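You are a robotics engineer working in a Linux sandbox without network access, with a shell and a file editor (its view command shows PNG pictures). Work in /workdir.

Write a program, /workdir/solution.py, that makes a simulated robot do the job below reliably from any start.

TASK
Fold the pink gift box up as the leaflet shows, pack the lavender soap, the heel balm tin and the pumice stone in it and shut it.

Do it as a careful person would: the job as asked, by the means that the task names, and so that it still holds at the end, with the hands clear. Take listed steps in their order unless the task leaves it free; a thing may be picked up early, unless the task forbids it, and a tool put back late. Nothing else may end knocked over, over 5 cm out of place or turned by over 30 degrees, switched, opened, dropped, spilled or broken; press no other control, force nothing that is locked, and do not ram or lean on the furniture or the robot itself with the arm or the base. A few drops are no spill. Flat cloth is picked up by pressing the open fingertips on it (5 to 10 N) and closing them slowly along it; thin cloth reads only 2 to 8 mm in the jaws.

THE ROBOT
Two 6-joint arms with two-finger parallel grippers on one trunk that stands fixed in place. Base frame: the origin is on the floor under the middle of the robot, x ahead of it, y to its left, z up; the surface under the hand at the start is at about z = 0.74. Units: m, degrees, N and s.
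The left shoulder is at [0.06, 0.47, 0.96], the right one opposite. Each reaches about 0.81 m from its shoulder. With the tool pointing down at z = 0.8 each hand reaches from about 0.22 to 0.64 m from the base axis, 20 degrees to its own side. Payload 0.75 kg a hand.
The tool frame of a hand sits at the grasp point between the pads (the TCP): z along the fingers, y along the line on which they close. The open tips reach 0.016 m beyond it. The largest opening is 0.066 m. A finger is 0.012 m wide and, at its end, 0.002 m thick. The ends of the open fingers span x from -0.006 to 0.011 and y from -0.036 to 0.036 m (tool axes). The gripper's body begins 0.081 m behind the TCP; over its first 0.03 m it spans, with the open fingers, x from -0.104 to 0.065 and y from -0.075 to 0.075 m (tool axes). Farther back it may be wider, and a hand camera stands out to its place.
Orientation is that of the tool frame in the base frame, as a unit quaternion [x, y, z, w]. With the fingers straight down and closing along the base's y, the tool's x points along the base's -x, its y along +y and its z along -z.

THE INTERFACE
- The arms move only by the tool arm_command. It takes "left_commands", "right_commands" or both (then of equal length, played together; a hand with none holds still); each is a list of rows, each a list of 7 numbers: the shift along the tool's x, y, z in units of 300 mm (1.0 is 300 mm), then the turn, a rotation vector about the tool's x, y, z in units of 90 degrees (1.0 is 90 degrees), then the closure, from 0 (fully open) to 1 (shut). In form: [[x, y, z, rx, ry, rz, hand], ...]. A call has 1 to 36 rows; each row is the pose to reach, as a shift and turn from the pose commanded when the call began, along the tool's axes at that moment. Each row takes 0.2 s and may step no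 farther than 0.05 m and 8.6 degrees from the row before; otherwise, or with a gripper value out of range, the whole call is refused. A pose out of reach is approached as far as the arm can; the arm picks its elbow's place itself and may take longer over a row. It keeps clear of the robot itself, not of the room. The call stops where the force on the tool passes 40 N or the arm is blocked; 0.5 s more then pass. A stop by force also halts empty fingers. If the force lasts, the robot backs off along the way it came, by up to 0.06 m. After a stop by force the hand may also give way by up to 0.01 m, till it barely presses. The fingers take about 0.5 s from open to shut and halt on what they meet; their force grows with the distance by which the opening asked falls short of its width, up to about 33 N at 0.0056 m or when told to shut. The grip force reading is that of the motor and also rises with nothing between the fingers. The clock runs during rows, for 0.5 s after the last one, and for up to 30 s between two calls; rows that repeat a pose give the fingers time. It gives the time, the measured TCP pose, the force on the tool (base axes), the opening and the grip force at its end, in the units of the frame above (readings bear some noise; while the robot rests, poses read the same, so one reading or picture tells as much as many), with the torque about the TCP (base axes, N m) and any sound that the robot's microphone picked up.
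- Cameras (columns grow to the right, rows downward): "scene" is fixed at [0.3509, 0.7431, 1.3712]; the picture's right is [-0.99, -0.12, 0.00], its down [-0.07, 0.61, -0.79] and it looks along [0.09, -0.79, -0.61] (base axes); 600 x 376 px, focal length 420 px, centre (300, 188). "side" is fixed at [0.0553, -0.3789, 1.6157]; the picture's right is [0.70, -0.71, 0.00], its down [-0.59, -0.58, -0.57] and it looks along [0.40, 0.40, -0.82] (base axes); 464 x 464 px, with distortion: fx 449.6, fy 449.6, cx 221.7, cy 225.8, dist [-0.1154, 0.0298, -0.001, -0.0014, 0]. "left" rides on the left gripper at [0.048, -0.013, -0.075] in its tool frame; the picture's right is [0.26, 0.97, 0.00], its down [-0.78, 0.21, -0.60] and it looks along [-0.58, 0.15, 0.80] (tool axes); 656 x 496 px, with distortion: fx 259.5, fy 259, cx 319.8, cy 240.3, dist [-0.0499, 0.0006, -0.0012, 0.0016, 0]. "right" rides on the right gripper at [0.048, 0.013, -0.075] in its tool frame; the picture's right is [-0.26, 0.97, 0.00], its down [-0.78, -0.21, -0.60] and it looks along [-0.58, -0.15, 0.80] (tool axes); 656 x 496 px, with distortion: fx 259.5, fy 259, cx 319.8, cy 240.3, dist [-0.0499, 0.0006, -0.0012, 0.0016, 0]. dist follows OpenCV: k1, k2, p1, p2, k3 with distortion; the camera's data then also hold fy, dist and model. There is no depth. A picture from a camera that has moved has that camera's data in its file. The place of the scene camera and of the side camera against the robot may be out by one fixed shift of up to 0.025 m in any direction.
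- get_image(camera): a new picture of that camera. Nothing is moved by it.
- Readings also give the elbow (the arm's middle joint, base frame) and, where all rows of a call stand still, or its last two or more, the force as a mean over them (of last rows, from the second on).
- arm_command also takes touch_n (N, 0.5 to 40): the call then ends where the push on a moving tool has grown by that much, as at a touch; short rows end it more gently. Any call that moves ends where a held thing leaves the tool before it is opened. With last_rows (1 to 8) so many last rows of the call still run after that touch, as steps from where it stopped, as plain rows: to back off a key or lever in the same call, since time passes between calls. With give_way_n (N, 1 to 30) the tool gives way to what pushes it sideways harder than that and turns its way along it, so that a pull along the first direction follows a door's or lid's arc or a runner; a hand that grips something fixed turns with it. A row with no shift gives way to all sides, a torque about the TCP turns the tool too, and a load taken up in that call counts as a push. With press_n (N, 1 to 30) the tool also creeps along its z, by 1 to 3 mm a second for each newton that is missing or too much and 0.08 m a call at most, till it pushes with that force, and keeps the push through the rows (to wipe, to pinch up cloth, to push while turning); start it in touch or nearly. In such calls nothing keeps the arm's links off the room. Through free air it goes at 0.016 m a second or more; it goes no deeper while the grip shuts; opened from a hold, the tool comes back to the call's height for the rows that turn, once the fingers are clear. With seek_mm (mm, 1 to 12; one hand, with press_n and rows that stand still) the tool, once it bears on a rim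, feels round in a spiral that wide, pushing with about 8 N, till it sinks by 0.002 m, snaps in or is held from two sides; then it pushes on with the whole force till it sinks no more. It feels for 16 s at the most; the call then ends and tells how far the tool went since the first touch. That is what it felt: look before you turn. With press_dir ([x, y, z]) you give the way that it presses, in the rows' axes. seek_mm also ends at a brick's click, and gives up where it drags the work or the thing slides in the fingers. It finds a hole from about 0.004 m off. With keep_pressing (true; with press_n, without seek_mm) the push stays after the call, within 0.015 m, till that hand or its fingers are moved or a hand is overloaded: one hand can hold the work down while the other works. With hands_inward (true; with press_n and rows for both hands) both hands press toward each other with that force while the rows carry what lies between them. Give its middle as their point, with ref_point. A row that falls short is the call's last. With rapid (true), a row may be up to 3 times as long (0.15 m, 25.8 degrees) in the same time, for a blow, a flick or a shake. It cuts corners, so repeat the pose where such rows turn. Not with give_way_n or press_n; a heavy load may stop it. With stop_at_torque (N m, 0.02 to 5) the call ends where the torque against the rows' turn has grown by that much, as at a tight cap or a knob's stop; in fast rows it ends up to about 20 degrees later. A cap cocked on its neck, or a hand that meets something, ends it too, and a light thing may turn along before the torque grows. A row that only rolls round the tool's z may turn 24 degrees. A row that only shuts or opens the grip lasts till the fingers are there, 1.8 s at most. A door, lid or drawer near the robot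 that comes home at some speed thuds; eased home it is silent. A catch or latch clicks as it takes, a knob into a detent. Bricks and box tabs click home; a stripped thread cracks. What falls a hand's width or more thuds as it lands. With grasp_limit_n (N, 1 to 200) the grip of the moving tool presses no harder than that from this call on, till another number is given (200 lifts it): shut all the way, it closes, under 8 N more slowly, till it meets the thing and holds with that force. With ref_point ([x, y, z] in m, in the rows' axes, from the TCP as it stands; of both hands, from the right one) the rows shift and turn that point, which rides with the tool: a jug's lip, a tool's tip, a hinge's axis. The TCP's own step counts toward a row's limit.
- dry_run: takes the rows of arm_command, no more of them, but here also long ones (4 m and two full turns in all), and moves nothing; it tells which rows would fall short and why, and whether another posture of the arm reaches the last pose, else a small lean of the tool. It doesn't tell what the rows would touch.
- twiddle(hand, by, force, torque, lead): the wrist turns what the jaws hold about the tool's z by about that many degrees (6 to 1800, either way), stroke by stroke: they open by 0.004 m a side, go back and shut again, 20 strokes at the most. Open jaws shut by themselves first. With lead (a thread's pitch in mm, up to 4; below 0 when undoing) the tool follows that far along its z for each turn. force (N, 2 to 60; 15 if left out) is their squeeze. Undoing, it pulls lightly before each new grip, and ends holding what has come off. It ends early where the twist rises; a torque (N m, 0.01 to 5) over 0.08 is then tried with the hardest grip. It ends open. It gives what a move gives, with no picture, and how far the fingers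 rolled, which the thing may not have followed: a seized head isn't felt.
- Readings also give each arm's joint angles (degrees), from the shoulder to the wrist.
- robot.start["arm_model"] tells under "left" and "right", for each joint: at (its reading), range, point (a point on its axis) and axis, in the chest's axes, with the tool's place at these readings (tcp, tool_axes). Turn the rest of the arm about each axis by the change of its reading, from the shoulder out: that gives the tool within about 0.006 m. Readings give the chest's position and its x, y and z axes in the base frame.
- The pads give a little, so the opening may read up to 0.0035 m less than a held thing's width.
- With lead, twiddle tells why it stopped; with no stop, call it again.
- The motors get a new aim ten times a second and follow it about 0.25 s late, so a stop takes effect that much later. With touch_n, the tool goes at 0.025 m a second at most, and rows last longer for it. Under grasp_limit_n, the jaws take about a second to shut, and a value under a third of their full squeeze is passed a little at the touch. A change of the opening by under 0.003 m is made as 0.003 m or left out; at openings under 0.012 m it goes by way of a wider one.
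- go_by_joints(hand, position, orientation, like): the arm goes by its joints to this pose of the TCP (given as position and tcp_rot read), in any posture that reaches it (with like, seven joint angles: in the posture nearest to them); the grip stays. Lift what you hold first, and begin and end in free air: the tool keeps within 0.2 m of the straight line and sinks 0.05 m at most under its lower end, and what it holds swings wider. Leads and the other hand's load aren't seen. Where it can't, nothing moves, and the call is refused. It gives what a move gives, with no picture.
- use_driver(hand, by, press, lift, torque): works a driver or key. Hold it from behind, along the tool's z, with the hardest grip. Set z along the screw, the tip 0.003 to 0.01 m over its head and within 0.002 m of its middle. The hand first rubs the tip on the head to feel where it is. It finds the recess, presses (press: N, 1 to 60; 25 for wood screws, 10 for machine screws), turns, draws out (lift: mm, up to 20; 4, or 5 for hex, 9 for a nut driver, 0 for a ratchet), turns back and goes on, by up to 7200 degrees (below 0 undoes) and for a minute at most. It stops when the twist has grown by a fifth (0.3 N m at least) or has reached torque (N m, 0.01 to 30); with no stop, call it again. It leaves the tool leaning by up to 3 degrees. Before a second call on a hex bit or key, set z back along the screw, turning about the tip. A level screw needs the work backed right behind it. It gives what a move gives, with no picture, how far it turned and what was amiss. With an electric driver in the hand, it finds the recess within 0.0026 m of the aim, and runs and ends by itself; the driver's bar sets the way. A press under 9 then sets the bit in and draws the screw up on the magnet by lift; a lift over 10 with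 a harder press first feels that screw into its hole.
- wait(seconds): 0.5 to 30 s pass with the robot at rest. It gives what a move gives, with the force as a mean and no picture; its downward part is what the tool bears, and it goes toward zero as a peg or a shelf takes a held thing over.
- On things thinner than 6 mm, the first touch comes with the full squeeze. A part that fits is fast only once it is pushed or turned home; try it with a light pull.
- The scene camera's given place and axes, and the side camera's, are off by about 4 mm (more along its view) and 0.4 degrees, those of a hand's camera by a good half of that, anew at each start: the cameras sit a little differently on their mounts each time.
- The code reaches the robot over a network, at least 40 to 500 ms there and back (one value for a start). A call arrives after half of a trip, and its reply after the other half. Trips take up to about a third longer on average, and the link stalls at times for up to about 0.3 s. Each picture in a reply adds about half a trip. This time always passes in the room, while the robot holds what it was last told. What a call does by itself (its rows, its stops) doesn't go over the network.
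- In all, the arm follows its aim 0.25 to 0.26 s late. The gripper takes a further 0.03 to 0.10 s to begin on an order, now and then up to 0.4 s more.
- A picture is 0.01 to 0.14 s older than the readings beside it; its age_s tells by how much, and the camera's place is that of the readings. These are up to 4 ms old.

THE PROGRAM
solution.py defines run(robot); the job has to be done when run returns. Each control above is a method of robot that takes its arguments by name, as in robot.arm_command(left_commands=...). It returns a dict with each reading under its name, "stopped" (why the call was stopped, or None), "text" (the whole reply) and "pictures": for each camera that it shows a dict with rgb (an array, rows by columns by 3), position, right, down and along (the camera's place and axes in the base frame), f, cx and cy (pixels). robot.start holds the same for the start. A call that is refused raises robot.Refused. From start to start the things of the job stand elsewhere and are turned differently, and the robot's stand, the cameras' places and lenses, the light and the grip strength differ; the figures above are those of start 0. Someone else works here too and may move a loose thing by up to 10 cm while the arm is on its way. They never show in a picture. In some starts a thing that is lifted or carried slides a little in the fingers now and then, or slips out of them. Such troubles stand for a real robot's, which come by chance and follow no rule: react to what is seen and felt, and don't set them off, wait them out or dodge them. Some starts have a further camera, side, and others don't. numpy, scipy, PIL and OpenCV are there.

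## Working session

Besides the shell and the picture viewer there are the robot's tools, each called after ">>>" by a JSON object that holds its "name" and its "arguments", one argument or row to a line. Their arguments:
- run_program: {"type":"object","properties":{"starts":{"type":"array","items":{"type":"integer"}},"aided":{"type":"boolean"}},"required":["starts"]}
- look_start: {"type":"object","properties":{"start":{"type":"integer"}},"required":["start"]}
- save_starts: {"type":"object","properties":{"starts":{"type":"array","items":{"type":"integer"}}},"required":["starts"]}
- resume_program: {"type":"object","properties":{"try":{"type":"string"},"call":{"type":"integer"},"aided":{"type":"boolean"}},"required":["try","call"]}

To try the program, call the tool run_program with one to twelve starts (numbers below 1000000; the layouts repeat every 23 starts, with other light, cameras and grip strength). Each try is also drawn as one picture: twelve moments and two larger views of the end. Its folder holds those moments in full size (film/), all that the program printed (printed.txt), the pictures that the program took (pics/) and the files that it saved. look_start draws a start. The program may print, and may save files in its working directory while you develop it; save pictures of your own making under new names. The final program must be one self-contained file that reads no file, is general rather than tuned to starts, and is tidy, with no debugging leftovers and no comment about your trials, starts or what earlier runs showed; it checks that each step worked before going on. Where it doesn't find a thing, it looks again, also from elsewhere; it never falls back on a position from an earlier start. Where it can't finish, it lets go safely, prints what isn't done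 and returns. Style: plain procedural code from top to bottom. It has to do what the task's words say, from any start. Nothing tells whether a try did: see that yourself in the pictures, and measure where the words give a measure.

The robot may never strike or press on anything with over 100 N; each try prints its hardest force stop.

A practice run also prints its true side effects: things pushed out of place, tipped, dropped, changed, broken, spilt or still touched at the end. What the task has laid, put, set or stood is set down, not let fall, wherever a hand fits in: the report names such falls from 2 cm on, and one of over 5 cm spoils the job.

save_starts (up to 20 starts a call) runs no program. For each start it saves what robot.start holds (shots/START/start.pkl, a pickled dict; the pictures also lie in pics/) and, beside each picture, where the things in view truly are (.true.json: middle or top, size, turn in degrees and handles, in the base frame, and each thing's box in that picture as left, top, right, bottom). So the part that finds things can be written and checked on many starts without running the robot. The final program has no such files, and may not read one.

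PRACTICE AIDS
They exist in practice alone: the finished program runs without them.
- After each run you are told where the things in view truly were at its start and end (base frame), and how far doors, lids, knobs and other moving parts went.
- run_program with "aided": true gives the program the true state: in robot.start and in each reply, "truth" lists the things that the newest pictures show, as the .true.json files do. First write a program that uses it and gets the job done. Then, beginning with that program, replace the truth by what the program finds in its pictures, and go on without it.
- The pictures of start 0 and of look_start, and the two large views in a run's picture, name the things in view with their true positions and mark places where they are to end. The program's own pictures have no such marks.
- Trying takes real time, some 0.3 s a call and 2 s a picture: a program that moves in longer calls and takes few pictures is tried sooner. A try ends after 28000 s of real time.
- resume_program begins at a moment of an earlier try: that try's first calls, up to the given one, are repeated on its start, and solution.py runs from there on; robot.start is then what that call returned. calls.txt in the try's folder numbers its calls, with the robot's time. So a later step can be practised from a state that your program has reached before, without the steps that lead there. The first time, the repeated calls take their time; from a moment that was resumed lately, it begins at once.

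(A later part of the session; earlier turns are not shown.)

```bash
cd /workdir && cat ops.py
```

```text
from lib2 import *
def lean(tilt,toward,cam):
    "tool leaning by tilt toward an azimuth, with its camera side toward the azimuth cam (box frame, degrees)"
    a,c=np.radians([toward,cam]); R=frame(-UP,np.cross(-UP,[np.cos(c),np.sin(c),0]))
    return rotm(np.radians(tilt)*np.array([-np.sin(a),np.cos(a),0]))@R
def low(R,y=0):
    "the lower corner of a fingertip"
    return np.array([5.5-4.5*np.clip(R[2,0]*10,-1,1),y,16])
def ang(n): return S['T'][n]['now']
def hold(spots,F=8,z=3):
    for h,(x,y,R) in spots.items(): swing(h,W((x,y,120),R,low(R),g=0))
    play({h:[W((x,y,z+10),R,low(R),v=15)] for h,(x,y,R) in spots.items()})
    settle(*spots,tol=0.002,n=1)
    play({h:[W((x,y,z),R,low(R),v=4),stay_(W((x,y,z),R,low(R)),F=(0,0,-F),n=2)] for h,(x,y,R) in spots.items()})
    for h,(x,y,R) in spots.items(): log('hold',h,tipB(h,low(R)),force(h),angles())
def stay_(w,F,n=1): return (w[0],w[1],w[2],S['box'][0]@np.array(F,float),25,n)
def unhold(*hands):
    play({h:[stay(h,F=Z3),Wb(aim(h)[0]+UP*0.11,aim(h)[1],v=20)] for h in hands})
def setbox(x,y,yaw): S['box']=(rotm(UP*np.radians(yaw)),np.array([x,y,0.74]))
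def boxpose():
    R,t=S['box']; return np.array([t[0],t[1],np.degrees(np.arctan2(R[1,0],R[0,0]))])
def relook():
    if not S.get('fake'): rebox()
def drag(hands,goal):
    start=boxpose(); R0={h:aim(h)[1] for h in hands}; P={h:inB(aim(h)[0]+R0[h]@low(R0[h])/1000) for h in hands}; F0={h:S['F'][h] for h in hands}; ways={h:[] for h in hands}
    n=int(max(2,np.linalg.norm(goal[:2]-start[:2])/0.012,abs(goal[2]-start[2])/3))
    for s in np.arange(1,n+1)/n:
        old={h:B(P[h]) for h in hands}; setbox(*(start+(np.array(goal)-start)*s))
        for h in hands:
            d=B(P[h])-old[h]; d/=np.linalg.norm(d)+1e-4
            ways[h].append(Wb(B(P[h])-R0[h]@low(R0[h])/1000,R0[h],F=F0[h]-0.4*F0[h][2]*d,v=40))
    for h in hands: ways[h].append(Wb(*ways[h][-1][:2],F=F0[h],n=2))
    play(ways); log('dragged',goal,angles(),[(P[h],tipB(h,low(R0[h]))) for h in hands]); relook()
def liftR(u,al,be,s):
    a=np.radians(al); z=-np.sin(a)*u-np.cos(a)*UP; y=s*(np.cos(a)*u-np.sin(a)*UP)
    return frame(np.cos(np.radians(be))*z-np.sin(np.radians(be))*np.cross(UP,u),y)
def park(h,cam=None):
    sg=1 if h=='left' else -1; p,R=aim(h); q=S['aim'][h].copy(); q1=ik(h,np.array([0.36,sg*0.27,0.9]),lean(15,sg*120,sg*120),[1,0.5,1.4,0,1.0,0])[0]; q1[5]=q[5] if cam is None else cam
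    go(h,*[Wb(*fk(h,q+(q1-q)*s)[:2],v=40) for s in np.linspace(0,1,9)[1:]])
def swing(h,w,j6=None):
    "to a waypoint by the joints, so that the wrist turns the way that it can"
    q=S['aim'][h]; sg=1 if h=='left' else -1; d=w[0][:2]-[0.06,sg*0.47]; best=None
    for j in (0,-2,2):
        q1,e=ik(h,w[0],w[1],[-sg*np.arctan2(d[1],d[0]),0.6,1.3,0,1.0,j])
        if e<5e-4 and q1[4]>0: best=q1; break
    if best is None: raise RuntimeError(f'no posture {h} {w[0]}')
    n=int(np.ceil(np.degrees(np.abs(best-q).max())/5))+1
    go(h,*[Wb(*fk(h,q+(best-q)*s)[:2],g=w[2],F=Z3,v=40) for s in np.linspace(0,1,n+1)[1:]])
def relax(h,up=0.0):
    "aim at where the hand is, with the joints' friction unloaded"
    S['aim'][h]=qread(h)+S['off'][h]; J=fk(h,S['aim'][h])[2]; d=np.linalg.solve(J,[0,0,1,0,0,0.])
    S['lag'][h]=up*DEAD*np.tanh(d/0.5); S['F'][h]=Z3
def tangent(h,u):
    t=S['box'][0].T@fk(h,S['aim'][h])[2][:3,0]; t/=np.linalg.norm(t); return t*np.sign(t@u)

def fake(): return S.get('fake')
def opening(h): return S['grip'][h] if fake() else S['last'][h+'_gripper_width']*1000
def pry(h,O,u,L,R,s,N,name,top=42):
    pt=low(R,33*s)
    def tip(): d=tipB(h,pt)-O; return np.array([d@u-L,d@np.cross(UP,u),d[2]+1.5])
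    go(h,W(O+(L+4)*u+40*UP,R,pt,g=66,F=Z3),W(O+(L+3.5)*u+6*UP,R,pt,v=10)); settle(h)
    go(h,W(O+(L+3.5)*u-2*UP,R,pt,v=3,F=(0,0,-1))); m=f'{name} touch {tip()}'
    relax(h,0.5); go(h,stay(h),stay(h,F=tangent(h,-u)*4.5,n=3)); S['aim'][h]=qread(h)+S['off'][h]; m+=f' push {tip()}'
    P=tipB(h,pt); way=[stay(h,F=-N*u-2*UP,n=3)]
    for th in np.arange(4,top+1,4):
        a=np.radians(th); e,n=u*np.cos(a)+UP*np.sin(a),UP*np.cos(a)-u*np.sin(a); way.append(W(P+L*(e-u),R,pt,F=-N*e+n*min(4,th/3)*N/12))
    go(h,*way,(*way[-1][:5],6)); m+=f' | {tip()} {force(h)} {0 if fake() else ang(name):.0f}'
    go(h,stay(h,F=Z3,n=2),W(O+(L+14)*u+25*UP,R,pt,v=8)); log(m,'' if fake() else angles(name))
def fold(h,name,along,L,top,al,be,s,N=12,wait=8,Fc=3,holder=None):
    _,o,u,_=PANELS[name]; u=np.array([*u,0.]); O=np.array([*o,1.5])+along*np.abs(np.cross(UP,u)); R=liftR(u,al,be,s); pt=low(R,33*s); r=L-11
    slope=np.radians(al+5); down=-np.sin(slope)*u-np.cos(slope)*UP
    def arc(th,F,v=8):
        a=np.radians(th); e=np.cos(a)*u+np.sin(a)*UP; n=np.cos(a)*UP-np.sin(a)*u; g=np.interp(th,[60,110],[66,26])
        P=O+r*e-1.5*n if th>85-al else O+L*e-1.5*n+11*down
        return W(P,R,low(R,g/2*s),g=g,F=F[0]*e+F[1]*n,v=v)
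    def where():
        d=tipB(h,low(R,opening(h)/2*s))-O; return np.array([np.hypot(d@u,d[2]),(np.degrees(np.arctan2(d[2],d@u)+1.5/np.hypot(d@u,d[2]))+90)%360-90])
    swing(h,W(O+(L+4)*u+100*UP,R,pt,g=66)); pry(h,O,u,L,R,s,N,name)
    go(h,W(O+(L+10)*u+2*UP,R,pt,v=8),W(O+(L-3)*u+1*UP,R,pt,v=5),*[arc(t,(-6*np.interp(t,[30,70],[1,0]),Fc),v=6) for t in range(20,71,10)],*[arc(t,(0,Fc)) for t in np.linspace(80,top,8)]); log('  over',where(),angles(name),force(h))
    extra=0
    for _ in range(3):
        e=top-where()[1]
        if e<2: break
        extra+=min(e,8); go(h,arc(top+extra,(0,Fc))); log('  more',where(),angles(name),force(h))
    call('wait',seconds=wait); log('  held',where(),angles(name))
    go(h,*[arc(t,(0,0),v=10) for t in np.linspace(top-10,70,6)],W(O+r*0.5*u+90*UP,R,pt)); log('  set',angles(name))
    S.setdefault('ang',{})[name]=90
def ear(h,sx,sy,R,top=162,wait=6):
    name=('left' if sx<0 else 'right')+(' front ear' if sy<0 else ' back ear'); s=np.sign(-sx*R[0,1])
    def w(a,b,g,z=33,v=8): return W((sx*(91.5-a),sy*(73.3+b),z),R,(5.5,s*g/2,16),g=g,v=v)
    end=1.5+42*np.sin(np.radians(top))
    swing(h,w(-36,36,8,110)); go(h,w(-36,36,8,60,25),w(-36,36,8),w(-18,45,10),w(0,47,18),w(14,46,28),w(30,31,44),w(40,10,52),w(42,-1,50),w(38,-13,41),w(29,-25,30),w(end,-32,end+0.5,v=4))
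    go(h,stay(h,n=2)); m=f'{name} {tipB(h,(5.5,s*opening(h)/2,16))} w={opening(h):.1f} '+('' if fake() else f'{ang(name):.0f}')
    call('wait',seconds=wait); m+='' if fake() else f' {ang(name):.0f}'
    go(h,w(29,-25,36),w(40,-8,50),w(42,16,52),w(42,16,52,90,20)); log(m,angles(name,name.split()[0]+' side')); S['ang'][name]=90

def axes(u,th):
    a=np.radians(th); return u*np.cos(a)+UP*np.sin(a),UP*np.cos(a)-u*np.sin(a)
def tilt(h,holder,name,u,hinge,L,along,al,be,s,top=55,N=5,raised=0,wait=3):
    "creases the flap that the holder pins, by lifting the opposite edge"
    u=np.array(u,float); O=np.array([*hinge,1.5])+along*np.abs(np.cross(UP,u)); R=liftR(u,al,be,s); pt=low(R,33*s)
    slope=np.radians(al+5); down=-np.sin(slope)*u-np.cos(slope)*UP
    def tip(): d=tipB(h,pt)-O; return np.array([d@u-L,d@np.cross(UP,u),d[2]+1.5])
    def where(): d=tipB(h,pt)-O; return np.array([np.hypot(d@u,d[2]),np.degrees(np.arctan2(d[2],d@u))])
    swing(h,W(O+(L+4)*u+100*UP,R,pt,g=66))
    go(h,W(O+(L+4)*u+40*UP,R,pt,g=66,F=Z3),W(O+(L+4)*u+6*UP,R,pt,v=10)); settle(h)
    if raised: go(h,W(O+(L-6)*u+4*UP,R,pt,v=4)); m=f'{name} near {tip()}'
    else: go(h,W(O+(L+4)*u-2*UP,R,pt,v=3,F=(0,0,-1))); m=f'{name} touch {tip()}'
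    relax(h,0.5); go(h,stay(h),stay(h,F=tangent(h,-u)*(2.5 if raised else 4),n=3)); S['aim'][h]=qread(h)+S['off'][h]; m+=f' push {tip()} {angles()}'
    P=tipB(h,pt); L1=(P-O)@u
    def arc(th,N):
        e,n=axes(u,th); return W(P+L1*(e-u)+down*(0 if raised else np.interp(th,[15,45],[0,12])),R,pt,F=-N*e+n*min(1,th/10),v=14)
    go(h,stay(h,F=-N*u,n=2),*[arc(t,N*np.interp(t,[20,45],[1,0.3])) for t in [1,2.5,*np.linspace(5,top,16)]])
    log(m,'|',where(),force(h),force(holder),angles(name)); call('wait',seconds=wait); m=f'  held {where()} {angles(name)}'
    go(h,*[arc(t,0) for t in np.linspace(top,12,10)]); m+=f' back {where()} {angles(name)}'
    p,R1=aim(h); go(h,Wb(p+S['box'][0]@u*0.025,R1,v=10),Wb(p+S['box'][0]@u*0.025+UP*0.1,R1)); park(h)
    p,R1=aim(holder); go(holder,stay(holder,F=Z3,n=4),Wb(p+UP*0.04+S['box'][0]@u*0.003,R1,v=4),Wb(p+UP*0.11,R1)); log(m,'set',angles(name))
def overfold(h,name,along,L,top,al,be,s,wait=8,Fc=3,th0=22):
    _,o,u,_=PANELS[name]; u=np.array([*u,0.]); O=np.array([*o,1.5])+along*np.abs(np.cross(UP,u)); R=liftR(u,al,be,s); pt=low(R,33*s); r=L-11
    slope=np.radians(al+5); down=-np.sin(slope)*u-np.cos(slope)*UP
    def arc(th,F,v=8):
        e,n=axes(u,th); g=np.interp(th,[60,110],[66,26])
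        P=O+r*e-1.5*n if th>85-al else O+L*e-1.5*n+12*down
        return W(P,R,low(R,g/2*s),g=g,F=F[0]*e+F[1]*n,v=v)
    def where():
        d=tipB(h,low(R,opening(h)/2*s))-O; return np.array([np.hypot(d@u,d[2]),(np.degrees(np.arctan2(d[2],d@u)+1.5/np.hypot(d@u,d[2]))+90)%360-90])
    swing(h,W(O+(L+8)*u+100*UP,R,pt,g=66))
    go(h,W(O+(L+8)*u+35*UP,R,pt),W(O+(L+8)*u+4*UP,R,pt,v=8)); settle(h,tol=0.002)
    go(h,*[arc(t,(-4*np.interp(t,[30,70],[1,0]),Fc*np.interp(t,[th0,th0+15],[0,1])),v=5) for t in np.linspace(th0,70,7)],*[arc(t,(0,Fc)) for t in np.linspace(80,top,8)]); m=f'{name} over {where()} {angles(name)} {force(h)}'
    extra=0
    for _ in range(3):
        e=top-where()[1]
        if e<2: break
        extra+=min(e,8); go(h,arc(top+extra,(0,Fc))); m+=f' more {where()} {0 if fake() else ang(name):.0f}'
    call('wait',seconds=wait); m+=f' held {where()} {0 if fake() else ang(name):.0f}'
    go(h,*[arc(t,(0,0),v=10) for t in np.linspace(top-10,70,6)],W(O+r*0.5*u+90*UP,R,pt)); log(m,'set',angles(name))
    S.setdefault('ang',{})[name]=90
def ear(h,sx,sy,top=150,wait=5,b=36,z=33):
    name=('left' if sx<0 else 'right')+(' front ear' if sy<0 else ' back ear'); side=name.split()[0]+' side'
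    a0=-15 if fake() else ang(name)
    def w(psi,g,z=z,v=25,n=1):
        a=np.radians(psi); d=np.array([-sx*np.sin(a),sy*np.cos(a),0])
        return W(np.array([sx*91.5,sy*73.3,z])+b*d,frame(-UP,np.cross(-UP,d*sx)),g=g,v=v,n=n)
    swing(h,w(a0,44,110)); go(h,w(a0,44,62),w(a0,44,v=10)); settle(h,tol=0.002,n=1)
    go(h,w(a0,0,n=5),w(a0,0,n=2)); m=f'{name} {a0} w={opening(h):.1f} {tipB(h)}'
    go(h,*[w(p,0) for p in np.linspace(a0,top,30)[1:]]); m+=f' | {tipB(h)} plan {inB(aim(h)[0]+aim(h)[1]@TIP/1000)} w={opening(h):.1f} T={S["last"][h+"_wrist_torque"][2]} '+('' if fake() else f'{ang(name):.0f} side {ang(side):.0f}')
    call('wait',seconds=wait); m+='' if fake() else f' {ang(name):.0f}'
    go(h,*[w(p,0) for p in np.linspace(top,88,12)[1:]],w(88,30,n=4),w(88,30,62,v=10),w(88,30,110)); log(m,angles(name,side)); S['ang'][name]=90
FRONT=np.array([0,-1.,0])
def chain(x,wall,roll,r):
    "a point on the outer face of the inner wall, with the face's axes"
    e,n=axes(FRONT,wall+roll)
    return np.array([x,-76.5,1.5])+48.2*axes(FRONT,wall)[0]+6.7*axes(FRONT,wall+min(roll*0.85,90))[0]+r*e-1.5*n,e,n
def fr(): return '' if fake() else ' '.join(f'{ang(n):.1f}' for n in ('front wall','wall top','inner wall','left front ear','right front ear','left side','right side'))+angles()
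def front1(h,al=24,be=-12,s=1,N=8,x=0):
    u=FRONT; O=np.array([x,-76.5,1.5]); L=101; R=liftR(u,al,be,s); pt=low(R,33*s)
    def tip(): return tipB(h,low(R,opening(h)/2*s))
    swing(h,W(O+(L+4)*u+100*UP,R,pt,g=66))
    go(h,W(O+(L+4)*u+30*UP,R,pt,g=66,F=Z3),W(O+(L+4)*u+6*UP,R,pt,v=10)); settle(h)
    go(h,W(O+(L+4)*u-2*UP,R,pt,v=3,F=(0,0,-1))); m=f'front touch {tip()}'
    relax(h,0.5); go(h,stay(h),stay(h,F=tangent(h,-u)*4,n=3)); S['aim'][h]=qread(h)+S['off'][h]; log(m,tip())
    P=tipB(h,pt); L1=(P-O)@u
    def arc(th):
        e,n=axes(u,th*1.2); return W(P+L1*(axes(u,th)[0]-u)-e*3*th/30,R,pt,F=-N*e+n*min(2.5,th/5),v=10)
    go(h,stay(h,F=-N*u,n=2),*[arc(t) for t in [1,3,6,10,15,20,25,30,33]]); log('  33',tip(),force(h),fr()); call('wait',seconds=2); log('  33',tip(),force(h),fr())
    go(h,W(O+(L+5)*u+45*UP,R,pt,F=Z3,v=6),W(O+(L+14)*u+20*UP,R,pt,v=8),W(O+(L+10)*u+1*UP,R,pt,v=8)); settle(h); log('  out',tip(),fr())
    def under(wall,roll,F,d):
        P,e,n=chain(x,wall,roll,46); return W(P+d*R[:,2],R,pt,F=F[0]*e+F[1]*n,v=6)
    go(h,under(5,5,(-2,0),9),under(15,12,(-3,1),11),under(30,15,(-2,2),13)); log('  under',tip(),force(h),fr())
    go(h,under(45,15,(0,2.5),14)); log('  45',tip(),force(h),fr())
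    def w(wall,roll,F,g):
        P,e,n=chain(x,wall,roll,33); return W(P,R,low(R,g/2*s),g=g,F=F*n,v=8)
    go(h,w(60,15,2.5,66),w(75,15,2.5,60),w(88,15,3,45)); log('  90',tip(),force(h),fr())
    go(h,w(90,25,4,35),w(90,45,4,30)); log('  135',tip(),force(h),fr()); call('wait',seconds=3)
    go(h,w(90,25,2,35),w(80,15,0,45),w(60,10,0,66),w(45,5,0,66),W((x,-175,75),R,pt),W((x,-175,130),R,pt)); log('  free',fr())
def front2(h,be=-12,s=1,x=0):
    def w(wall,roll,F,g=0,al=30,r=33,v=8):
        R=liftR(FRONT,al,be,s); P,e,n=chain(x,wall,roll,r); return W(P,R,(5.5,-s*(g/2+np.interp(roll,[80,120],[2,0])),16),g=g,F=F*n,v=v)
    def tip(): return tipB(h,(5.5,-s*opening(h)/2,16))
    R=liftR(FRONT,30,be,s); go(h,W((x,-175,130),R,g=0),W((x,-175,65),R))
    go(h,w(45,5,0),w(60,10,1.5),w(75,15,2),w(88,25,3)); log('  up',tip(),force(h),fr())
    go(h,w(90,50,3,0,22,v=5),w(90,68,3,0,10,v=5),(*w(90,68,3,58,10)[:5],6),w(90,70,3,58,28,v=5)); log('  astride',tip(),force(h),fr())
    def two(roll,zq,F,gap=0):
        P,e,n=chain(x,90,roll,35); d=P[1:]-[-78-gap,zq]; g=np.hypot(*d); R=liftR(FRONT,np.degrees(np.arctan2(d[1],d[0])),be,s)
        return W(P,R,(5.5,-s*g/2,16),g=g,F=(0,0,-F),v=4,n=2)
    go(h,*[two(roll,zq,F) for roll,zq,F in ((75,40,3),(90,32,3),(105,25,4),(120,21,4),(135,19,3),(150,20,2))]); log('  roll',tip(),f'{opening(h):.1f}',S['last'][h+'_finger_force'],force(h),fr())
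    def rock(al,g,y,F=0,n=3): return W((x,y,15),liftR(FRONT,al,be,s),g=g,F=(0,0,-F),n=n)
    for al,y,F in ((-5,-67,0),(2,-68,0),(8,-70,0),(3,-72,5),(-2,-73,12),(-7,-73,16),(0,-73,22),(5,-73,22),(-5,-73,22)):
        go(h,rock(al,0,y,F)); log('  rock',al,tip(),f'{opening(h):.1f}',S['last'][h+'_finger_force'],force(h),fr())
    go(h,rock(0,0,-73,5)); pic(h); go(h,stay(h,g=40,F=Z3,n=4)); log('  open',fr()); p,R=aim(h); go(h,Wb(p+UP*0.1,R)); log('  free',fr())
def carry(goal,h='right'):
    "slides the box by its front wall"
    R=liftR(FRONT,0,0,-1); w=lambda z,g,**k: W((0,-73,z),R,g=g,**k)
    swing(h,w(110,40)); go(h,w(65,40),w(28,40,v=10),w(28,0,n=5),w(28,0,n=2)); start=boxpose(); way=[]
    n=int(max(2,np.linalg.norm(goal[:2]-start[:2])/0.012,abs(goal[2]-start[2])/3))
    for s in np.arange(1,n+1)/n: setbox(*(start+(np.array(goal)-start)*s)); way.append(w(29,0))
    go(h,*way); settle(h); go(h,w(28,40,n=4),w(65,40,v=10),w(110,40)); log('carried',goal,angles()); relook()
def pry2(h,holder,name,along,L,al,be,s,N=14,Fn=7,top=38,hinge=None):
    _,o,u,_=PANELS[name]; u=np.array([*u,0.]); O=np.array([*o,1.5])+along*np.abs(np.cross(UP,u)); R=liftR(u,al,be,s); pt=low(R,33*s)
    def tip(): d=tipB(h,pt)-O; return np.array([d@u-L,d@np.cross(UP,u),d[2]+1.5])
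    swing(h,W(O+(L+4)*u+100*UP,R,pt,g=66))
    go(h,W(O+(L+4)*u+30*UP,R,pt,g=66,F=Z3),W(O+(L+4)*u+6*UP,R,pt,v=10)); settle(h)
    go(h,W(O+(L+4)*u-2*UP,R,pt,v=3,F=(0,0,-1))); m=f'{name} touch {tip()}'
    relax(h,0.5); go(h,stay(h),stay(h,F=tangent(h,-u)*4,n=3)); S['aim'][h]=qread(h)+S['off'][h]; m+=f' push {tip()}'
    P=tipB(h,pt); L1=(P-O)@u; F0=S['box'][0].T@S['F'][holder]
    def arc(th):
        e,n=axes(u,th); return W(P+L1*(e-u),R,pt,F=-N*e+n*Fn*min(1,th/14),v=14)
    play({h:[stay(h,F=-N*u,n=3),*[arc(t) for t in np.linspace(0,top,9)[1:]]],holder:[stay(holder,F=F0+u*N*0.5,n=3)]})
    m+=f' | {tip()} {force(h)} {force(holder)} '+('' if fake() else f'{ang(name):.0f}'); call('wait',seconds=2); m+='' if fake() else f' {ang(name):.0f}'
    play({h:[(*arc(top)[:3],Z3,25,4),W(O+(L+12)*u+25*UP,R,pt,v=8)],holder:[stay(holder,F=F0,n=3)]}); log(m,'set',angles(name))
def over2(h,name,along,L,top,al,be,s,wait=8,Fc=3,th0=12):
    _,o,u,_=PANELS[name]; u=np.array([*u,0.]); O=np.array([*o,1.5])+along*np.abs(np.cross(UP,u)); R=liftR(u,al,be,s); pt=low(R,33*s); r=L-11
    slope=np.radians(al+5); down=-np.sin(slope)*u-np.cos(slope)*UP
    def arc(th,F,v=8):
        e,n=axes(u,th); g=np.interp(th,[60,110],[66,22])
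        P=O+r*e-1.5*n if th>85-al else O+L*e-1.5*n+np.interp(th,[th0,35],[L*np.sin(np.radians(th0))-2,12])*down
        return W(P,R,low(R,g/2*s),g=g,F=F[0]*e+F[1]*n,v=v)
    def where():
        d=tipB(h,low(R,opening(h)/2*s))-O; return np.array([np.hypot(d@u,d[2]),(np.degrees(np.arctan2(d[2],d@u)+1.5/np.hypot(d@u,d[2]))+90)%360-90])
    a=lambda: '' if fake() else f'{ang(name):.0f}'
    if np.linalg.norm(tipB(h,pt)-O-L*u)>50: swing(h,W(O+(L+8)*u+100*UP,R,pt,g=66))
    go(h,W(O+(L+8)*u+20*UP,R,pt),W(O+(L+8)*u+1*UP,R,pt,v=8)); settle(h)
    go(h,arc(th0,(-5,0),v=5),*[arc(t,(-5*np.interp(t,[35,70],[1,0]),Fc*np.interp(t,[th0,th0+20],[0,1])),v=5) for t in np.linspace(th0,70,8)[1:]]); m=f'{name} 70 {where()} {a()}'
    go(h,*[arc(t,(0,Fc)) for t in np.linspace(80,top,8)]); m+=f' over {where()} {a()} {force(h)}'
    extra=0
    for _ in range(3):
        e=top-where()[1]
        if e<2: break
        extra+=min(e,8); go(h,arc(top+extra,(0,Fc))); m+=f' more {where()} {a()}'
    call('wait',seconds=wait); m+=f' held {where()} {a()}'
    go(h,*[arc(t,(0,0),v=10) for t in np.linspace(top-10,80,6)],W(O+r*0.4*u+90*UP,R,pt)); log(m,'set',angles(name))
    S.setdefault('ang',{})[name]=95
```

>>> {"name": "resume_program", "arguments": {
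  "try": "030_start6",
  "call": 183,
  "aided": true
}}

```text
start 6: the program ran to its end; ended at 673 s after 94 calls; force stops 0; side effects: gift box lid is still touched; picture: runs/031_start6/film.png
truly, at the start (base frame, m): pink gift box middle [0.462, -0.007, 0.741], turned 1.0 degrees; lavender soap middle [0.606, -0.235, 0.752], turned -60.0 degrees; pink gift box inside top [0.462, -0.005, 0.743], turned 1.0 degrees; heel balm tin middle [0.452, -0.24, 0.752], turned -107.0 degrees; pumice stone middle [0.298, -0.241, 0.751], turned -73.0 degrees; pink gift box left side middle [0.346, -0.008, 0.741], turned to 0.0 degrees (shut 90.0, open 0.0); pink gift box left back ear middle [0.345, 0.092, 0.741], turned to 0.0 degrees (shut 90.0, open 0.0); pink gift box back wall middle [0.46, 0.094, 0.741], turned to -0.0 degrees (shut 90.0, open 0.0); pink gift box left front ear middle [0.347, -0.11, 0.741], turned to -0.0 degrees (shut 90.0, open 0.0); pink gift box left lid wing middle [0.354, 0.191, 0.741], turned to 0.0 degrees (shut 90.0, open 0.0); pink gift box lid middle [0.459, 0.19, 0.741], turned to 0.0 degrees (shut 90.0, open 0.0); pink gift box front wall middle [0.463, -0.107, 0.741], turned to -0.0 degrees (shut 90.0, open 0.0); pink gift box wall top middle [0.463, -0.135, 0.741], turned to -0.0 degrees (shut 90.0, open 0.0); pink gift box right side middle [0.577, -0.005, 0.741], turned to 0.0 degrees (shut 90.0, open 0.0); pink gift box inner wall middle [0.463, -0.162, 0.741], turned to 0.0 degrees (shut 90.0, open 0.0); pink gift box right back ear middle [0.576, 0.095, 0.741], turned to 0.0 degrees (shut 90.0, open 0.0)
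truly, at the end (base frame, m): pink gift box middle [0.41, -0.058, 0.742], turned 0.0 degrees; lavender soap middle [0.606, -0.235, 0.752], turned -60.0 degrees; pink gift box inside top [0.41, -0.056, 0.743], turned 0.0 degrees; heel balm tin middle [0.452, -0.24, 0.752], turned -107.0 degrees; pumice stone middle [0.298, -0.241, 0.751], turned -73.0 degrees; pink gift box lid middle [0.409, 0.138, 0.741], turned to 0.0 degrees (shut 90.0, open 0.0); pink gift box back wall middle [0.41, 0.043, 0.741], turned to -0.0 degrees (shut 90.0, open 0.0); pink gift box lid flap middle [0.409, 0.229, 0.742], turned to 0.3 degrees (shut 90.0, open 0.0); pink gift box left lid wing middle [0.304, 0.141, 0.742], turned to 1.0 degrees (shut 90.0, open 0.0); pink gift box right lid wing middle [0.515, 0.142, 0.742], turned to 1.1 degrees (shut 90.0, open 0.0); pink gift box left back ear middle [0.346, 0.016, 0.765], turned to 87.6 degrees (shut 90.0, open 0.0); pink gift box right back ear middle [0.475, 0.017, 0.766], turned to 86.6 degrees (shut 90.0, open 0.0); pink gift box left side middle [0.319, -0.059, 0.766], turned to 90.0 degrees (shut 90.0, open 0.0); pink gift box right side middle [0.502, -0.058, 0.766], turned to 89.2 degrees (shut 90.0, open 0.0); pink gift box inner wall middle [0.411, -0.128, 0.766], turned to 92.1 degrees (shut 90.0, open 0.0); pink gift box wall top middle [0.411, -0.132, 0.79], turned to 87.0 degrees (shut 90.0, open 0.0)
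truly, parts that move: pink gift box left side turns from 90 (shut) to 0 (open) degrees: 0 at the start, 0 to 90 on the way, 90 at the end; pink gift box left back ear turns from 90 (shut) to 0 (open) degrees: 0 at the start, 0 to 87.8 on the way, 87.6 at the end; pink gift box back wall turns from 90 (shut) to 0 (open) degrees: -0 at the start, -0.1 to 0.5 on the way, -0 at the end; pink gift box left front ear turns from 90 (shut) to 0 (open) degrees: -0 at the start, -0 to 90 on the way, 89.6 at the end; pink gift box left lid wing turns from 90 (shut) to 0 (open) degrees: 0 at the start, 0 to 1.1 on the way, 1 at the end; pink gift box lid turns from 90 (shut) to 0 (open) degrees: 0 at the start, 0 to 0.1 on the way, 0 at the end; pink gift box front wall turns from 90 (shut) to 0 (open) degrees: -0 at the start, -0 to 90.5 on the way, 89.4 at the end; pink gift box wall top turns from 90 (shut) to 0 (open) degrees: -0 at the start, -0 to 97.8 on the way, 87 at the end
```

```bash
cd /workdir && cat L && cat kin.py off.py tmpl.py vis0.py mont.py
```

```text
#!/bin/bash
for d in $(ls -dt /workdir/runs/* | head -${1:-1} | tac); do echo $d; grep -v calib $d/log.txt | sed 's/  */ /g; s/\[ /[/g; s/ \]/]/g; s/array//g' | cut -c1-${2:-260}; done
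import numpy as np
from scipy.spatial.transform import Rotation as Rot
J6=[0,1,3,4,5,6]
ARM={}
def load_arms(start):
    for h in ('left','right'):
        m=start['arm_model'][h]; chest=np.array(start['chest position'])
        ax=np.array(m['axis'])[J6]; u,_,v=np.linalg.svd(np.array(m['tool_axes']).T)
        ARM[h]=dict(at=np.radians(m['at'])[J6],point=np.array(m['point'])[J6]+chest,axis=ax/np.linalg.norm(ax,axis=1)[:,None],tcp=np.array(m['tcp'])+chest,rot=u@v,lim=np.radians(m['range'])[J6])
def rotm(v):
    a=np.sqrt(v[0]**2+v[1]**2+v[2]**2)
    if a<1e-12: return np.eye(3)
    x,y,z=v/a; K=np.array([[0,-z,y],[z,0,-x],[-y,x,0]])
    return np.eye(3)+np.sin(a)*K+(1-np.cos(a))*K@K
def fk(h,q):
    a=ARM[h]; R=np.eye(3); t=np.zeros(3); P=[];A=[]
    for i in range(6):
        P.append(R@a['point'][i]+t); A.append(R@a['axis'][i])
        r=rotm(a['axis'][i]*(q[i]-a['at'][i])); t=t+R@(a['point'][i]-r@a['point'][i]); R=R@r
    p=R@a['tcp']+t; A=np.array(A); P=np.array(P)
    return p,R@a['rot'],np.vstack([np.cross(A,p-P).T,A.T]),P
def ik(h,p,R,q):
    q=np.array(q,float); lim=ARM[h]['lim']
    for _ in range(60):
        p1,R1,J,_=fk(h,q); e=np.r_[p-p1,0.2*Rot.from_matrix(R@R1.T).as_rotvec()]
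        if np.linalg.norm(e)<2e-5: break
        J[3:]*=0.2; d=np.linalg.solve(J.T@J+1e-5*np.eye(6),J.T@e)
        q=np.clip(q+d*min(1,0.3/np.abs(d).max()),lim[:,0],lim[:,1])
    return q,np.linalg.norm(e)
def joints(rep,h): return np.radians(rep[h+'_joint angles'])[J6]
def frame(z,y):
    z=np.array(z,float); z/=np.linalg.norm(z); y=np.array(y,float); y-=z*(y@z); y/=np.linalg.norm(y)
    return np.column_stack([np.cross(y,z),y,z])
def pose(rep,h): return np.array(rep[h+'_position']), Rot.from_quat(rep[h+'_tcp_rot']).as_matrix()
"offline stand-in for the robot, with clearance checks"
import lib2, pickle, sys
from lib2 import *
from scipy.spatial import cKDTree
def boxpts(x0,x1,y0,y1,z0,z1,s=9):
    g=np.meshgrid(*[np.linspace(a,b,int(np.ceil((b-a)/s))+1) for a,b in ((x0,x1),(y0,y1),(z0,z1))]); P=np.stack([a.ravel() for a in g],1)
    return P[(np.isclose(P,[x0,y0,z0])|np.isclose(P,[x1,y1,z1])).any(1)]
BODY=np.vstack([boxpts(-25,25,-78,78,-97,-73),boxpts(-40,20,-28,28,-215,-97),boxpts(-118,-40,-25,25,-137,-95)])
def handpts(h,g):
    s=-1 if h=='left' else 1; F=[]
    for z in np.arange(16,-73,-6.):
        t=min(1,(16-z)/61); a=boxpts(1-29*t,10+18*t,g/2+5*t,g/2+2+27*t,z,z); F+=[a,a*[1,-1,1]]
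    return np.vstack([BODY,boxpts(20,65,s*13-13,s*13+13,-92,-72)]),np.vstack(F)
def world(h,q,g):
    p,R,_,P=fk(h,q); b,f=handpts(h,g); arm=np.linspace(P[2],P[4],20)
    return b/1000@R.T+p,f/1000@R.T+p,arm
def cardpts(ang):
    out=[]
    for n,(R,t) in panel_poses(ang).items():
        o=np.array(PANELS[n][3]); c=o.mean(0); e=np.vstack([np.linspace(a,b,int(np.linalg.norm(b-a)/5)+2) for a,b in zip(o,np.roll(o,-1,0))])
        P=np.vstack([c+(e-c)*s for s in (1,0.75,0.5,0.25)]); out.append(np.c_[P,P[:,0]*0+1.5]@R.T+t)
    return np.vstack(out)/1000@S['box'][0].T+S['box'][1]
def metrics(Q,ang=None):
    Wd={h:world(h,*Q[h]) for h in Q}; m={}
    for h,(b,f,arm) in Wd.items():
        q=Q[h][0]; P=fk(h,q)[3]; k=h[0]
        m[k+'.reach']=(0.606-np.linalg.norm(P[4]-P[1]))*1000; m[k+'.j5']=abs(np.degrees(q[4])); m[k+'.j46']=175-np.degrees(np.abs(q[[3,5]]).max())
        m[k+'.table']=(b[:,2].min()-0.74)*1000; m[k+'.platf']=np.linalg.norm(np.maximum(np.vstack([b,f])[:,[0,2]]-[0.18,0.833],0),axis=1).min()*1000
        m[k+'.leaflet']=(0.63-(np.vstack([b,f])@[1,0,-0.25]+0.185).max())*1000
        if ang is not None: m[k+'.card']=cKDTree(cardpts(ang)).query(b)[0].min()*1000
    if len(Wd)==2:
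        a,b=[np.vstack(Wd[h][:2]) for h in HANDS]; m['hands']=cKDTree(a).query(b)[0].min()*1000
    return m
LIM={'reach':15,'j5':18,'j46':10,'table':25,'platf':25,'leaflet':25,'card':12,'hands':25}
def hook(qs):
    n=len(next(iter(qs.values()))); worst={}
    for i in sorted(set(list(range(0,n,2))+[n-1])):
        m=metrics({h:qs[h][i] if h in qs else (S['aim'][h],S['grip'][h]) for h in HANDS},S.get('ang'))
        for k,v in m.items():
            if k=='hands' or k[0] in [h[0] for h in qs]: worst[k]=min(worst.get(k,1e9),v)
    bad={k:round(v) for k,v in worst.items() if v<LIM[k.split('.')[-1]]}
    if bad:
        f=sys._getframe(2); st=[]
        while f and len(st)<3:
            if 'lib2' not in f.f_code.co_filename: st.append(f'{f.f_code.co_name}:{f.f_lineno}')
            f=f.f_back
        print('  tight',st,bad)
class Fake:
    def __init__(s,i):
        s.start=pickle.load(open(f'/workdir/shots/{i}/start.pkl','rb')); s.start['truth']=list(truth(i).values()); s.rep=dict(s.start,stopped=None,text='',truth=[]); s.nrows=0
    def put(s,h,q):
        p,R=fk(h,q)[:2]; j=np.zeros(7); j[J6]=np.degrees(q); s.rep.update({h+'_position':p,h+'_tcp_rot':Rot.from_matrix(R).as_quat(),h+'_joint angles':j}); return dict(s.rep)
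    def go_by_joints(s,hand,position,orientation,**k): return s.put(hand,ik(hand,np.array(position),Rot.from_quat(orientation).as_matrix(),joints(s.rep,hand))[0])
    def arm_command(s,**k):
        for h in HANDS:
            if h+'_commands' in k:
                r=np.vstack([np.zeros(7),k[h+'_commands']]); s.put(h,S['aim'][h]-S['off'][h]); n=len(r)-1
                if np.linalg.norm(np.diff(r[:,:3],axis=0),axis=1).max()>0.05/0.3: print('step too long',[f'{f.name}:{f.lineno}' for f in __import__('traceback').extract_stack()[-6:-1]],np.linalg.norm(np.diff(r[:,:3],axis=0),axis=1).argmax(),n)
                rr=Rot.from_rotvec(r[:,3:6]*np.pi/2)
                if np.degrees((rr[:-1].inv()*rr[1:]).magnitude().max())>8.6: print('turn too long')
        s.nrows+=n; return dict(s.rep)
    def wait(s,**k): return dict(s.rep)
    def get_image(s,camera): return dict(stopped=None,text='',pictures={camera:None})
def offline(run,i):
    HOOK[:]=[hook]; S['fake']=True; f=Fake(i); run(f); print('calls',S['n'],'rows',f.nrows)
from vis0 import *
from scipy.spatial.transform import Rotation as Rot
from scipy.optimize import least_squares
from scipy.ndimage import map_coordinates, gaussian_filter
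half=np.array([(0,307),(71,307),(81.3,267.4),(87,267.4),(87,260),(127,245),(127,175),(115,150),(100,135),(88,129),(95,127),(127,127),(138,108),(139.5,73),(139.5,-73),(138,-112),(127,-133),(95,-133),(87.5,-133),(86,-178),(68,-178),(68,-181),(34,-181),(34,-178),(0,-178)])/1000
out=np.vstack([half,half[::-1]*[-1,1]])
def samples(poly,step=0.006):
    P=[];N=[]
    for a,b in zip(poly[:-1],poly[1:]):
        L=np.linalg.norm(b-a)
        if L<0.015: continue
        t=(b-a)/L
        for s in np.arange(0.004,L-0.003,step): P.append(a+t*s); N.append([-t[1],t[0]])
    return np.array(P),np.array(N)
P2,N2=samples(out)
cre=[((-91.5,-65),(-91.5,65)),((91.5,-65),(91.5,65)),((-80,76.5),(80,76.5)),((-80,124.5),(80,124.5)),((-75,267.4),(75,267.4)),((-87,140),(-87,250)),((87,140),(87,250)),((-25,-76.6),(25,-76.6)),((-80,-128),(80,-128))]
CP,CN=map(np.vstack,zip(*[samples(np.array(c)/1000) for c in cre]))
def fit(c,Rb,tb,crease=False):
    R=Rb.T@camR(c); t=Rb.T@(np.array(c['position'])-tb); R0,t0=R.copy(),t.copy()
    im=gaussian_filter(c['rgb'].astype(float),(0.7,0.7,0))
    ch=(im[...,0]-im[...,1])/(im[...,0]+im[...,1]+20); red=im[...,0]
    N=np.c_[N2,0*N2[:,0]]
    for w in (30,20,12,6,4,3,3):
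        P=np.c_[P2,np.where(((t[:2]-P2)*N2).sum(1)>0,0.0015,0.003)]
        uv=project(c,P,R,t); T=project(c,P+np.cross(N,[0,0,1])*1e-3,R,t)-uv; n=np.c_[-T[:,1],T[:,0]]; n/=np.linalg.norm(n,axis=1)[:,None]
        n*=np.sign(((project(c,P+N*1e-3,R,t)-uv)*n).sum(1))[:,None]
        s=np.arange(-w-3,w+3.01,0.5); q=uv[:,None]+s[None,:,None]*n[:,None]
        g=lambda I: map_coordinates(I,[q[...,1],q[...,0]],order=1,cval=np.nan)
        C,Rr=g(ch),g(red)
        sc=(Rr[:,4:-8]-Rr[:,8:-4])*(C[:,12:]<-0.08)*(C[:,:-12]>-0.02)*(Rr[:,:-12]>70); sc=np.nan_to_num(sc)
        k=sc.argmax(1); ok=(sc.max(1)>15)&(k>0)&(k<sc.shape[1]-1)&(((P-t)@R)[:,2]>0.05); kk=np.clip(k,1,sc.shape[1]-2); i=np.arange(len(k))
        gr=Rr[:,4:-8]-Rr[:,8:-4]
        a,b,d=gr[i,kk-1],gr[i,kk],gr[i,kk+1]; off=s[6:-6][kk]+0.5*np.clip(np.nan_to_num(0.5*(a-d)/(a-2*b+d-1e-9)),-1,1)
        m=uv+off[:,None]*n
        PP,mm,nn=P[ok],m[ok],n[ok]
        if len(PP)<30: return None
        def res(x):
            r=((project(c,PP,R@Rot.from_rotvec(x[:3]).as_matrix(),t+x[3:])-mm)*nn).sum(1)
            return np.r_[r,(t+x[3:]-t0)/0.03]
        r=least_squares(res,np.zeros(6),loss='cauchy',f_scale=w/5,x_scale=[1,1,1,.3,.3,.3])
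        R=R@Rot.from_rotvec(r.x[:3]).as_matrix(); t=t+r.x[3:]
    return R,t,R0,t0,(np.abs(r.fun)<1).sum(),np.median(np.abs(r.fun))
if __name__=='__main__':
    acc=0;wt=0
    for i in range(40):
        s=pickle.load(open(f'shots/{i}/start.pkl','rb')); Rb,tb=boxpose(truth(i)); c=s['pictures']['left']
        f=fit(c,Rb,tb)
        if f is None: continue
        R,t,R0,t0,n,md=f
        Rt=Rot.from_quat(s['left_tcp_rot']).as_matrix(); tcp=np.array(s['left_position'])
        rel=camR(c).T@(tcp-np.array(c['position']))
        e=Rb@(t+R@rel)+tb-tcp
        print(i,n,round(md,2),'rot',np.round(np.degrees(Rot.from_matrix(Rb@R@camR(c).T).as_rotvec()),1),'cam',np.round(Rb@(t-t0)*1000,1),'tcp',np.round(e*1000,1))
        if n>110 and md<0.5:
            c2=dict(c,position=t,right=R[:,0],down=R[:,1],along=R[:,2]); im=rect(c2,np.eye(3),np.zeros(3),s=3).astype(float)
            w=((im[...,1]>60)&((im[...,0]>110)|(im[...,1]>1.25*im[...,0]))).astype(np.uint8); w=cv2.morphologyEx(w,cv2.MORPH_CLOSE,np.ones((15,15),np.uint8))[...,None]
            acc=acc+im*w; wt=wt+w
    a=(acc/np.maximum(wt,1)); cv2.imwrite('v/tmpl.png',a[:,:,::-1])
    a=np.clip((a-60)*1.6,0,255).astype(np.uint8)[:,:,::-1].copy()
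    cv2.polylines(a,[np.int32(np.c_[(out[:,0]*1000+170)*3,(340-out[:,1]*1000)*3]*16)],True,(255,0,0),1,cv2.LINE_AA,4)
    for p,q in cre: cv2.line(a,(int((p[0]+170)*3),int((340-p[1])*3)),(int((p[0]*.8+q[0]*.2+170)*3),int((340-p[1]*.8-q[1]*.2)*3)),(255,0,0),1)
    cv2.imwrite('v/a.png',a)
import numpy as np, cv2, json, glob, pickle
def Kd(c):
    K=np.array([[c['f'],0,c['cx']],[0,c.get('fy',c['f']),c['cy']],[0,0,1.]])
    return K,np.array(c.get('dist',np.zeros(5)),float)
def camR(c):
    R=np.column_stack([c['right'],c['down'],c['along']]); u,_,v=np.linalg.svd(R); return u@v
def project(c,P,R=None,t=None):
    R=camR(c) if R is None else R; t=np.array(c['position']) if t is None else t
    q=(np.asarray(P)-t)@R
    x,y=q[...,0]/q[...,2],q[...,1]/q[...,2]
    K,(k1,k2,p1,p2,k3)=Kd(c); r2=np.minimum(x*x+y*y,4)
    g=1+k1*r2+k2*r2**2+k3*r2**3
    return np.stack([K[0,0]*(x*g+2*p1*x*y+p2*(r2+2*x*x))+K[0,2],K[1,1]*(y*g+p1*(r2+2*y*y)+2*p2*x*y)+K[1,2]],-1)
def truth(i):
    T={}
    for f in glob.glob(f'/workdir/shots/{i}/pics/*.true.json'):
        for t in json.load(open(f))['things']: T[t['name']]=t
    return T
def boxpose(T):
    b=T['pink gift box']; a=np.radians(b['yaw'])
    if 'pink gift box lid' in T and 'pink gift box inner wall' in T:
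        d=np.array(T['pink gift box lid']['pivot'][:2])-np.array(T['pink gift box inner wall']['pivot'][:2]); a=np.arctan2(d[1],d[0])-np.pi/2
    return np.array([[np.cos(a),-np.sin(a),0],[np.sin(a),np.cos(a),0],[0,0,1]]),np.array([*b['centre'][:2],0.74])
def loadpic(f):
    c=json.load(open(f[:-4]+'.json')); c['rgb']=cv2.imread(f)[:,:,::-1].copy(); return c
def rect(c,R,t,s=2,z=0.003):
    xs=np.arange(-170*s,170*s)/s/1000; ys=np.arange(340*s,-210*s,-1)/s/1000
    X,Y=np.meshgrid(xs,ys); P=np.stack([X,Y,X*0+z],-1)@R.T+t
    uv=project(c,P).astype(np.float32)
    return cv2.remap(c['rgb'],uv[...,0],uv[...,1],cv2.INTER_CUBIC)
import cv2,glob,numpy as np,sys
def mont(fs,cols=3,w=656,out='/workdir/v/a.png',crop=None):
    ims=[]
    for f in fs:
        im=cv2.imread(f) if isinstance(f,str) else f
        if crop: im=im[crop[1]:crop[3],crop[0]:crop[2]]
        h=int(w*0.756) if crop is None else int(w*im.shape[0]/im.shape[1])
        s=min(w/im.shape[1],h/im.shape[0]); r=cv2.resize(im,None,fx=s,fy=s,interpolation=cv2.INTER_AREA if s<1 else cv2.INTER_CUBIC)
        c=np.zeros((h,w,3),np.uint8); c[:r.shape[0],:r.shape[1]]=r[:h,:w]
        if isinstance(f,str): cv2.putText(c,f.split('/')[-1][:-4],(4,14),0,0.5,(0,255,255),1)
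        ims.append(c)
    while len(ims)%cols: ims.append(ims[0]*0)
    cv2.imwrite(out,np.vstack([np.hstack(ims[i:i+cols]) for i in range(0,len(ims),cols)]))
if __name__=='__main__':
    mont(sys.argv[3:],int(sys.argv[1]),int(sys.argv[2]))
```

```bash
cd /workdir && ./L 1 400
```

```text
/workdir/runs/031_start6
hold right [-2.5 -71.1 52.2] [-2.7 -1.9 23.3] box=[0.388, -0.007, 0.741],3.0,t0
90.5 89.3 89.9 90.0 90.0 90.0 89.2 box=[0.388, -0.007, 0.741],3.0,t0
89.4 89.4 89.7 89.6 89.6 90.0 89.2 box=[0.388, -0.006, 0.741],3.0,t0
carried [0.4 -0.1 0.] box=[0.41, -0.059, 0.742],0.0,t0
saved I at call 198
hold right [17.1 155.1 3.9] [0.9 3.2 19.2] box=[0.41, -0.059, 0.742],0.0,t0
left lid wing touch [0.6 7.9 15.8] push [-10.5 15.1 35.7] | [-53.8 15.4 82.5] [-1.5 -0.8 -4.2] [7.8 1.7 19.5] 1 1 set left lid wing=1 box=[0.409, -0.059, 0.742],0.0,t0
left lid wing 70 [52.2 95.5] 1 over [46.6 140.3] 1 [-4.5 3.8 2.6] more [45.2 145.5] 1 more [42.5 151.2] 1 more [41.2 155.6] 1 held [40.7 156.7] 1 set left lid wing=1 box=[0.41, -0.059, 0.742],0.0,t0
saved J at call 226
right lid wing touch [7.2 -7.7 17.1] push [4.2 -28.5 40.4] | [-35.4 -55.7 75.3] [11.3 -5.5 -3.7] [-7.3 -2.7 22.9] 1 1 set right lid wing=1 box=[0.41, -0.058, 0.742],0.0,t0
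right lid wing 70 [51.5 77.4] 1 over [36. 134.3] 1 [6.8 -2.9 -2.3] more [35.6 134.4] 1 more [32.1 138.8] 1 more [29.7 145.4] 1 held [29.7 145.4] 1 set right lid wing=1 box=[0.41, -0.058, 0.742],0.0,t0
saved K at call 249
hold right [-5.7 189. 3.1] [2.3 3.7 26.8] box=[0.41, -0.058, 0.741],0.0,t0
lid flap touch [-5.1 -1.6 14.1] push [-24.9 -2.6 34.3] | [-79.4 5.4 76.3] [2.4 -1.6 -3.2] [3.2 -1. 23.5] 0 0 set lid flap=0 box=[0.41, -0.058, 0.742],0.0,t0
lid flap 70 [55.7 99.] 0 over [47.7 148.5] 0 [-5.9 3.4 2.5] more [45.1 153.4] 0 more [43.6 159.] 0 more [42. 164.6] 0 held [42.1 164.6] 0 set lid flap=0 box=[0.41, -0.058, 0.742],0.0,t0
saved L at call 276
```

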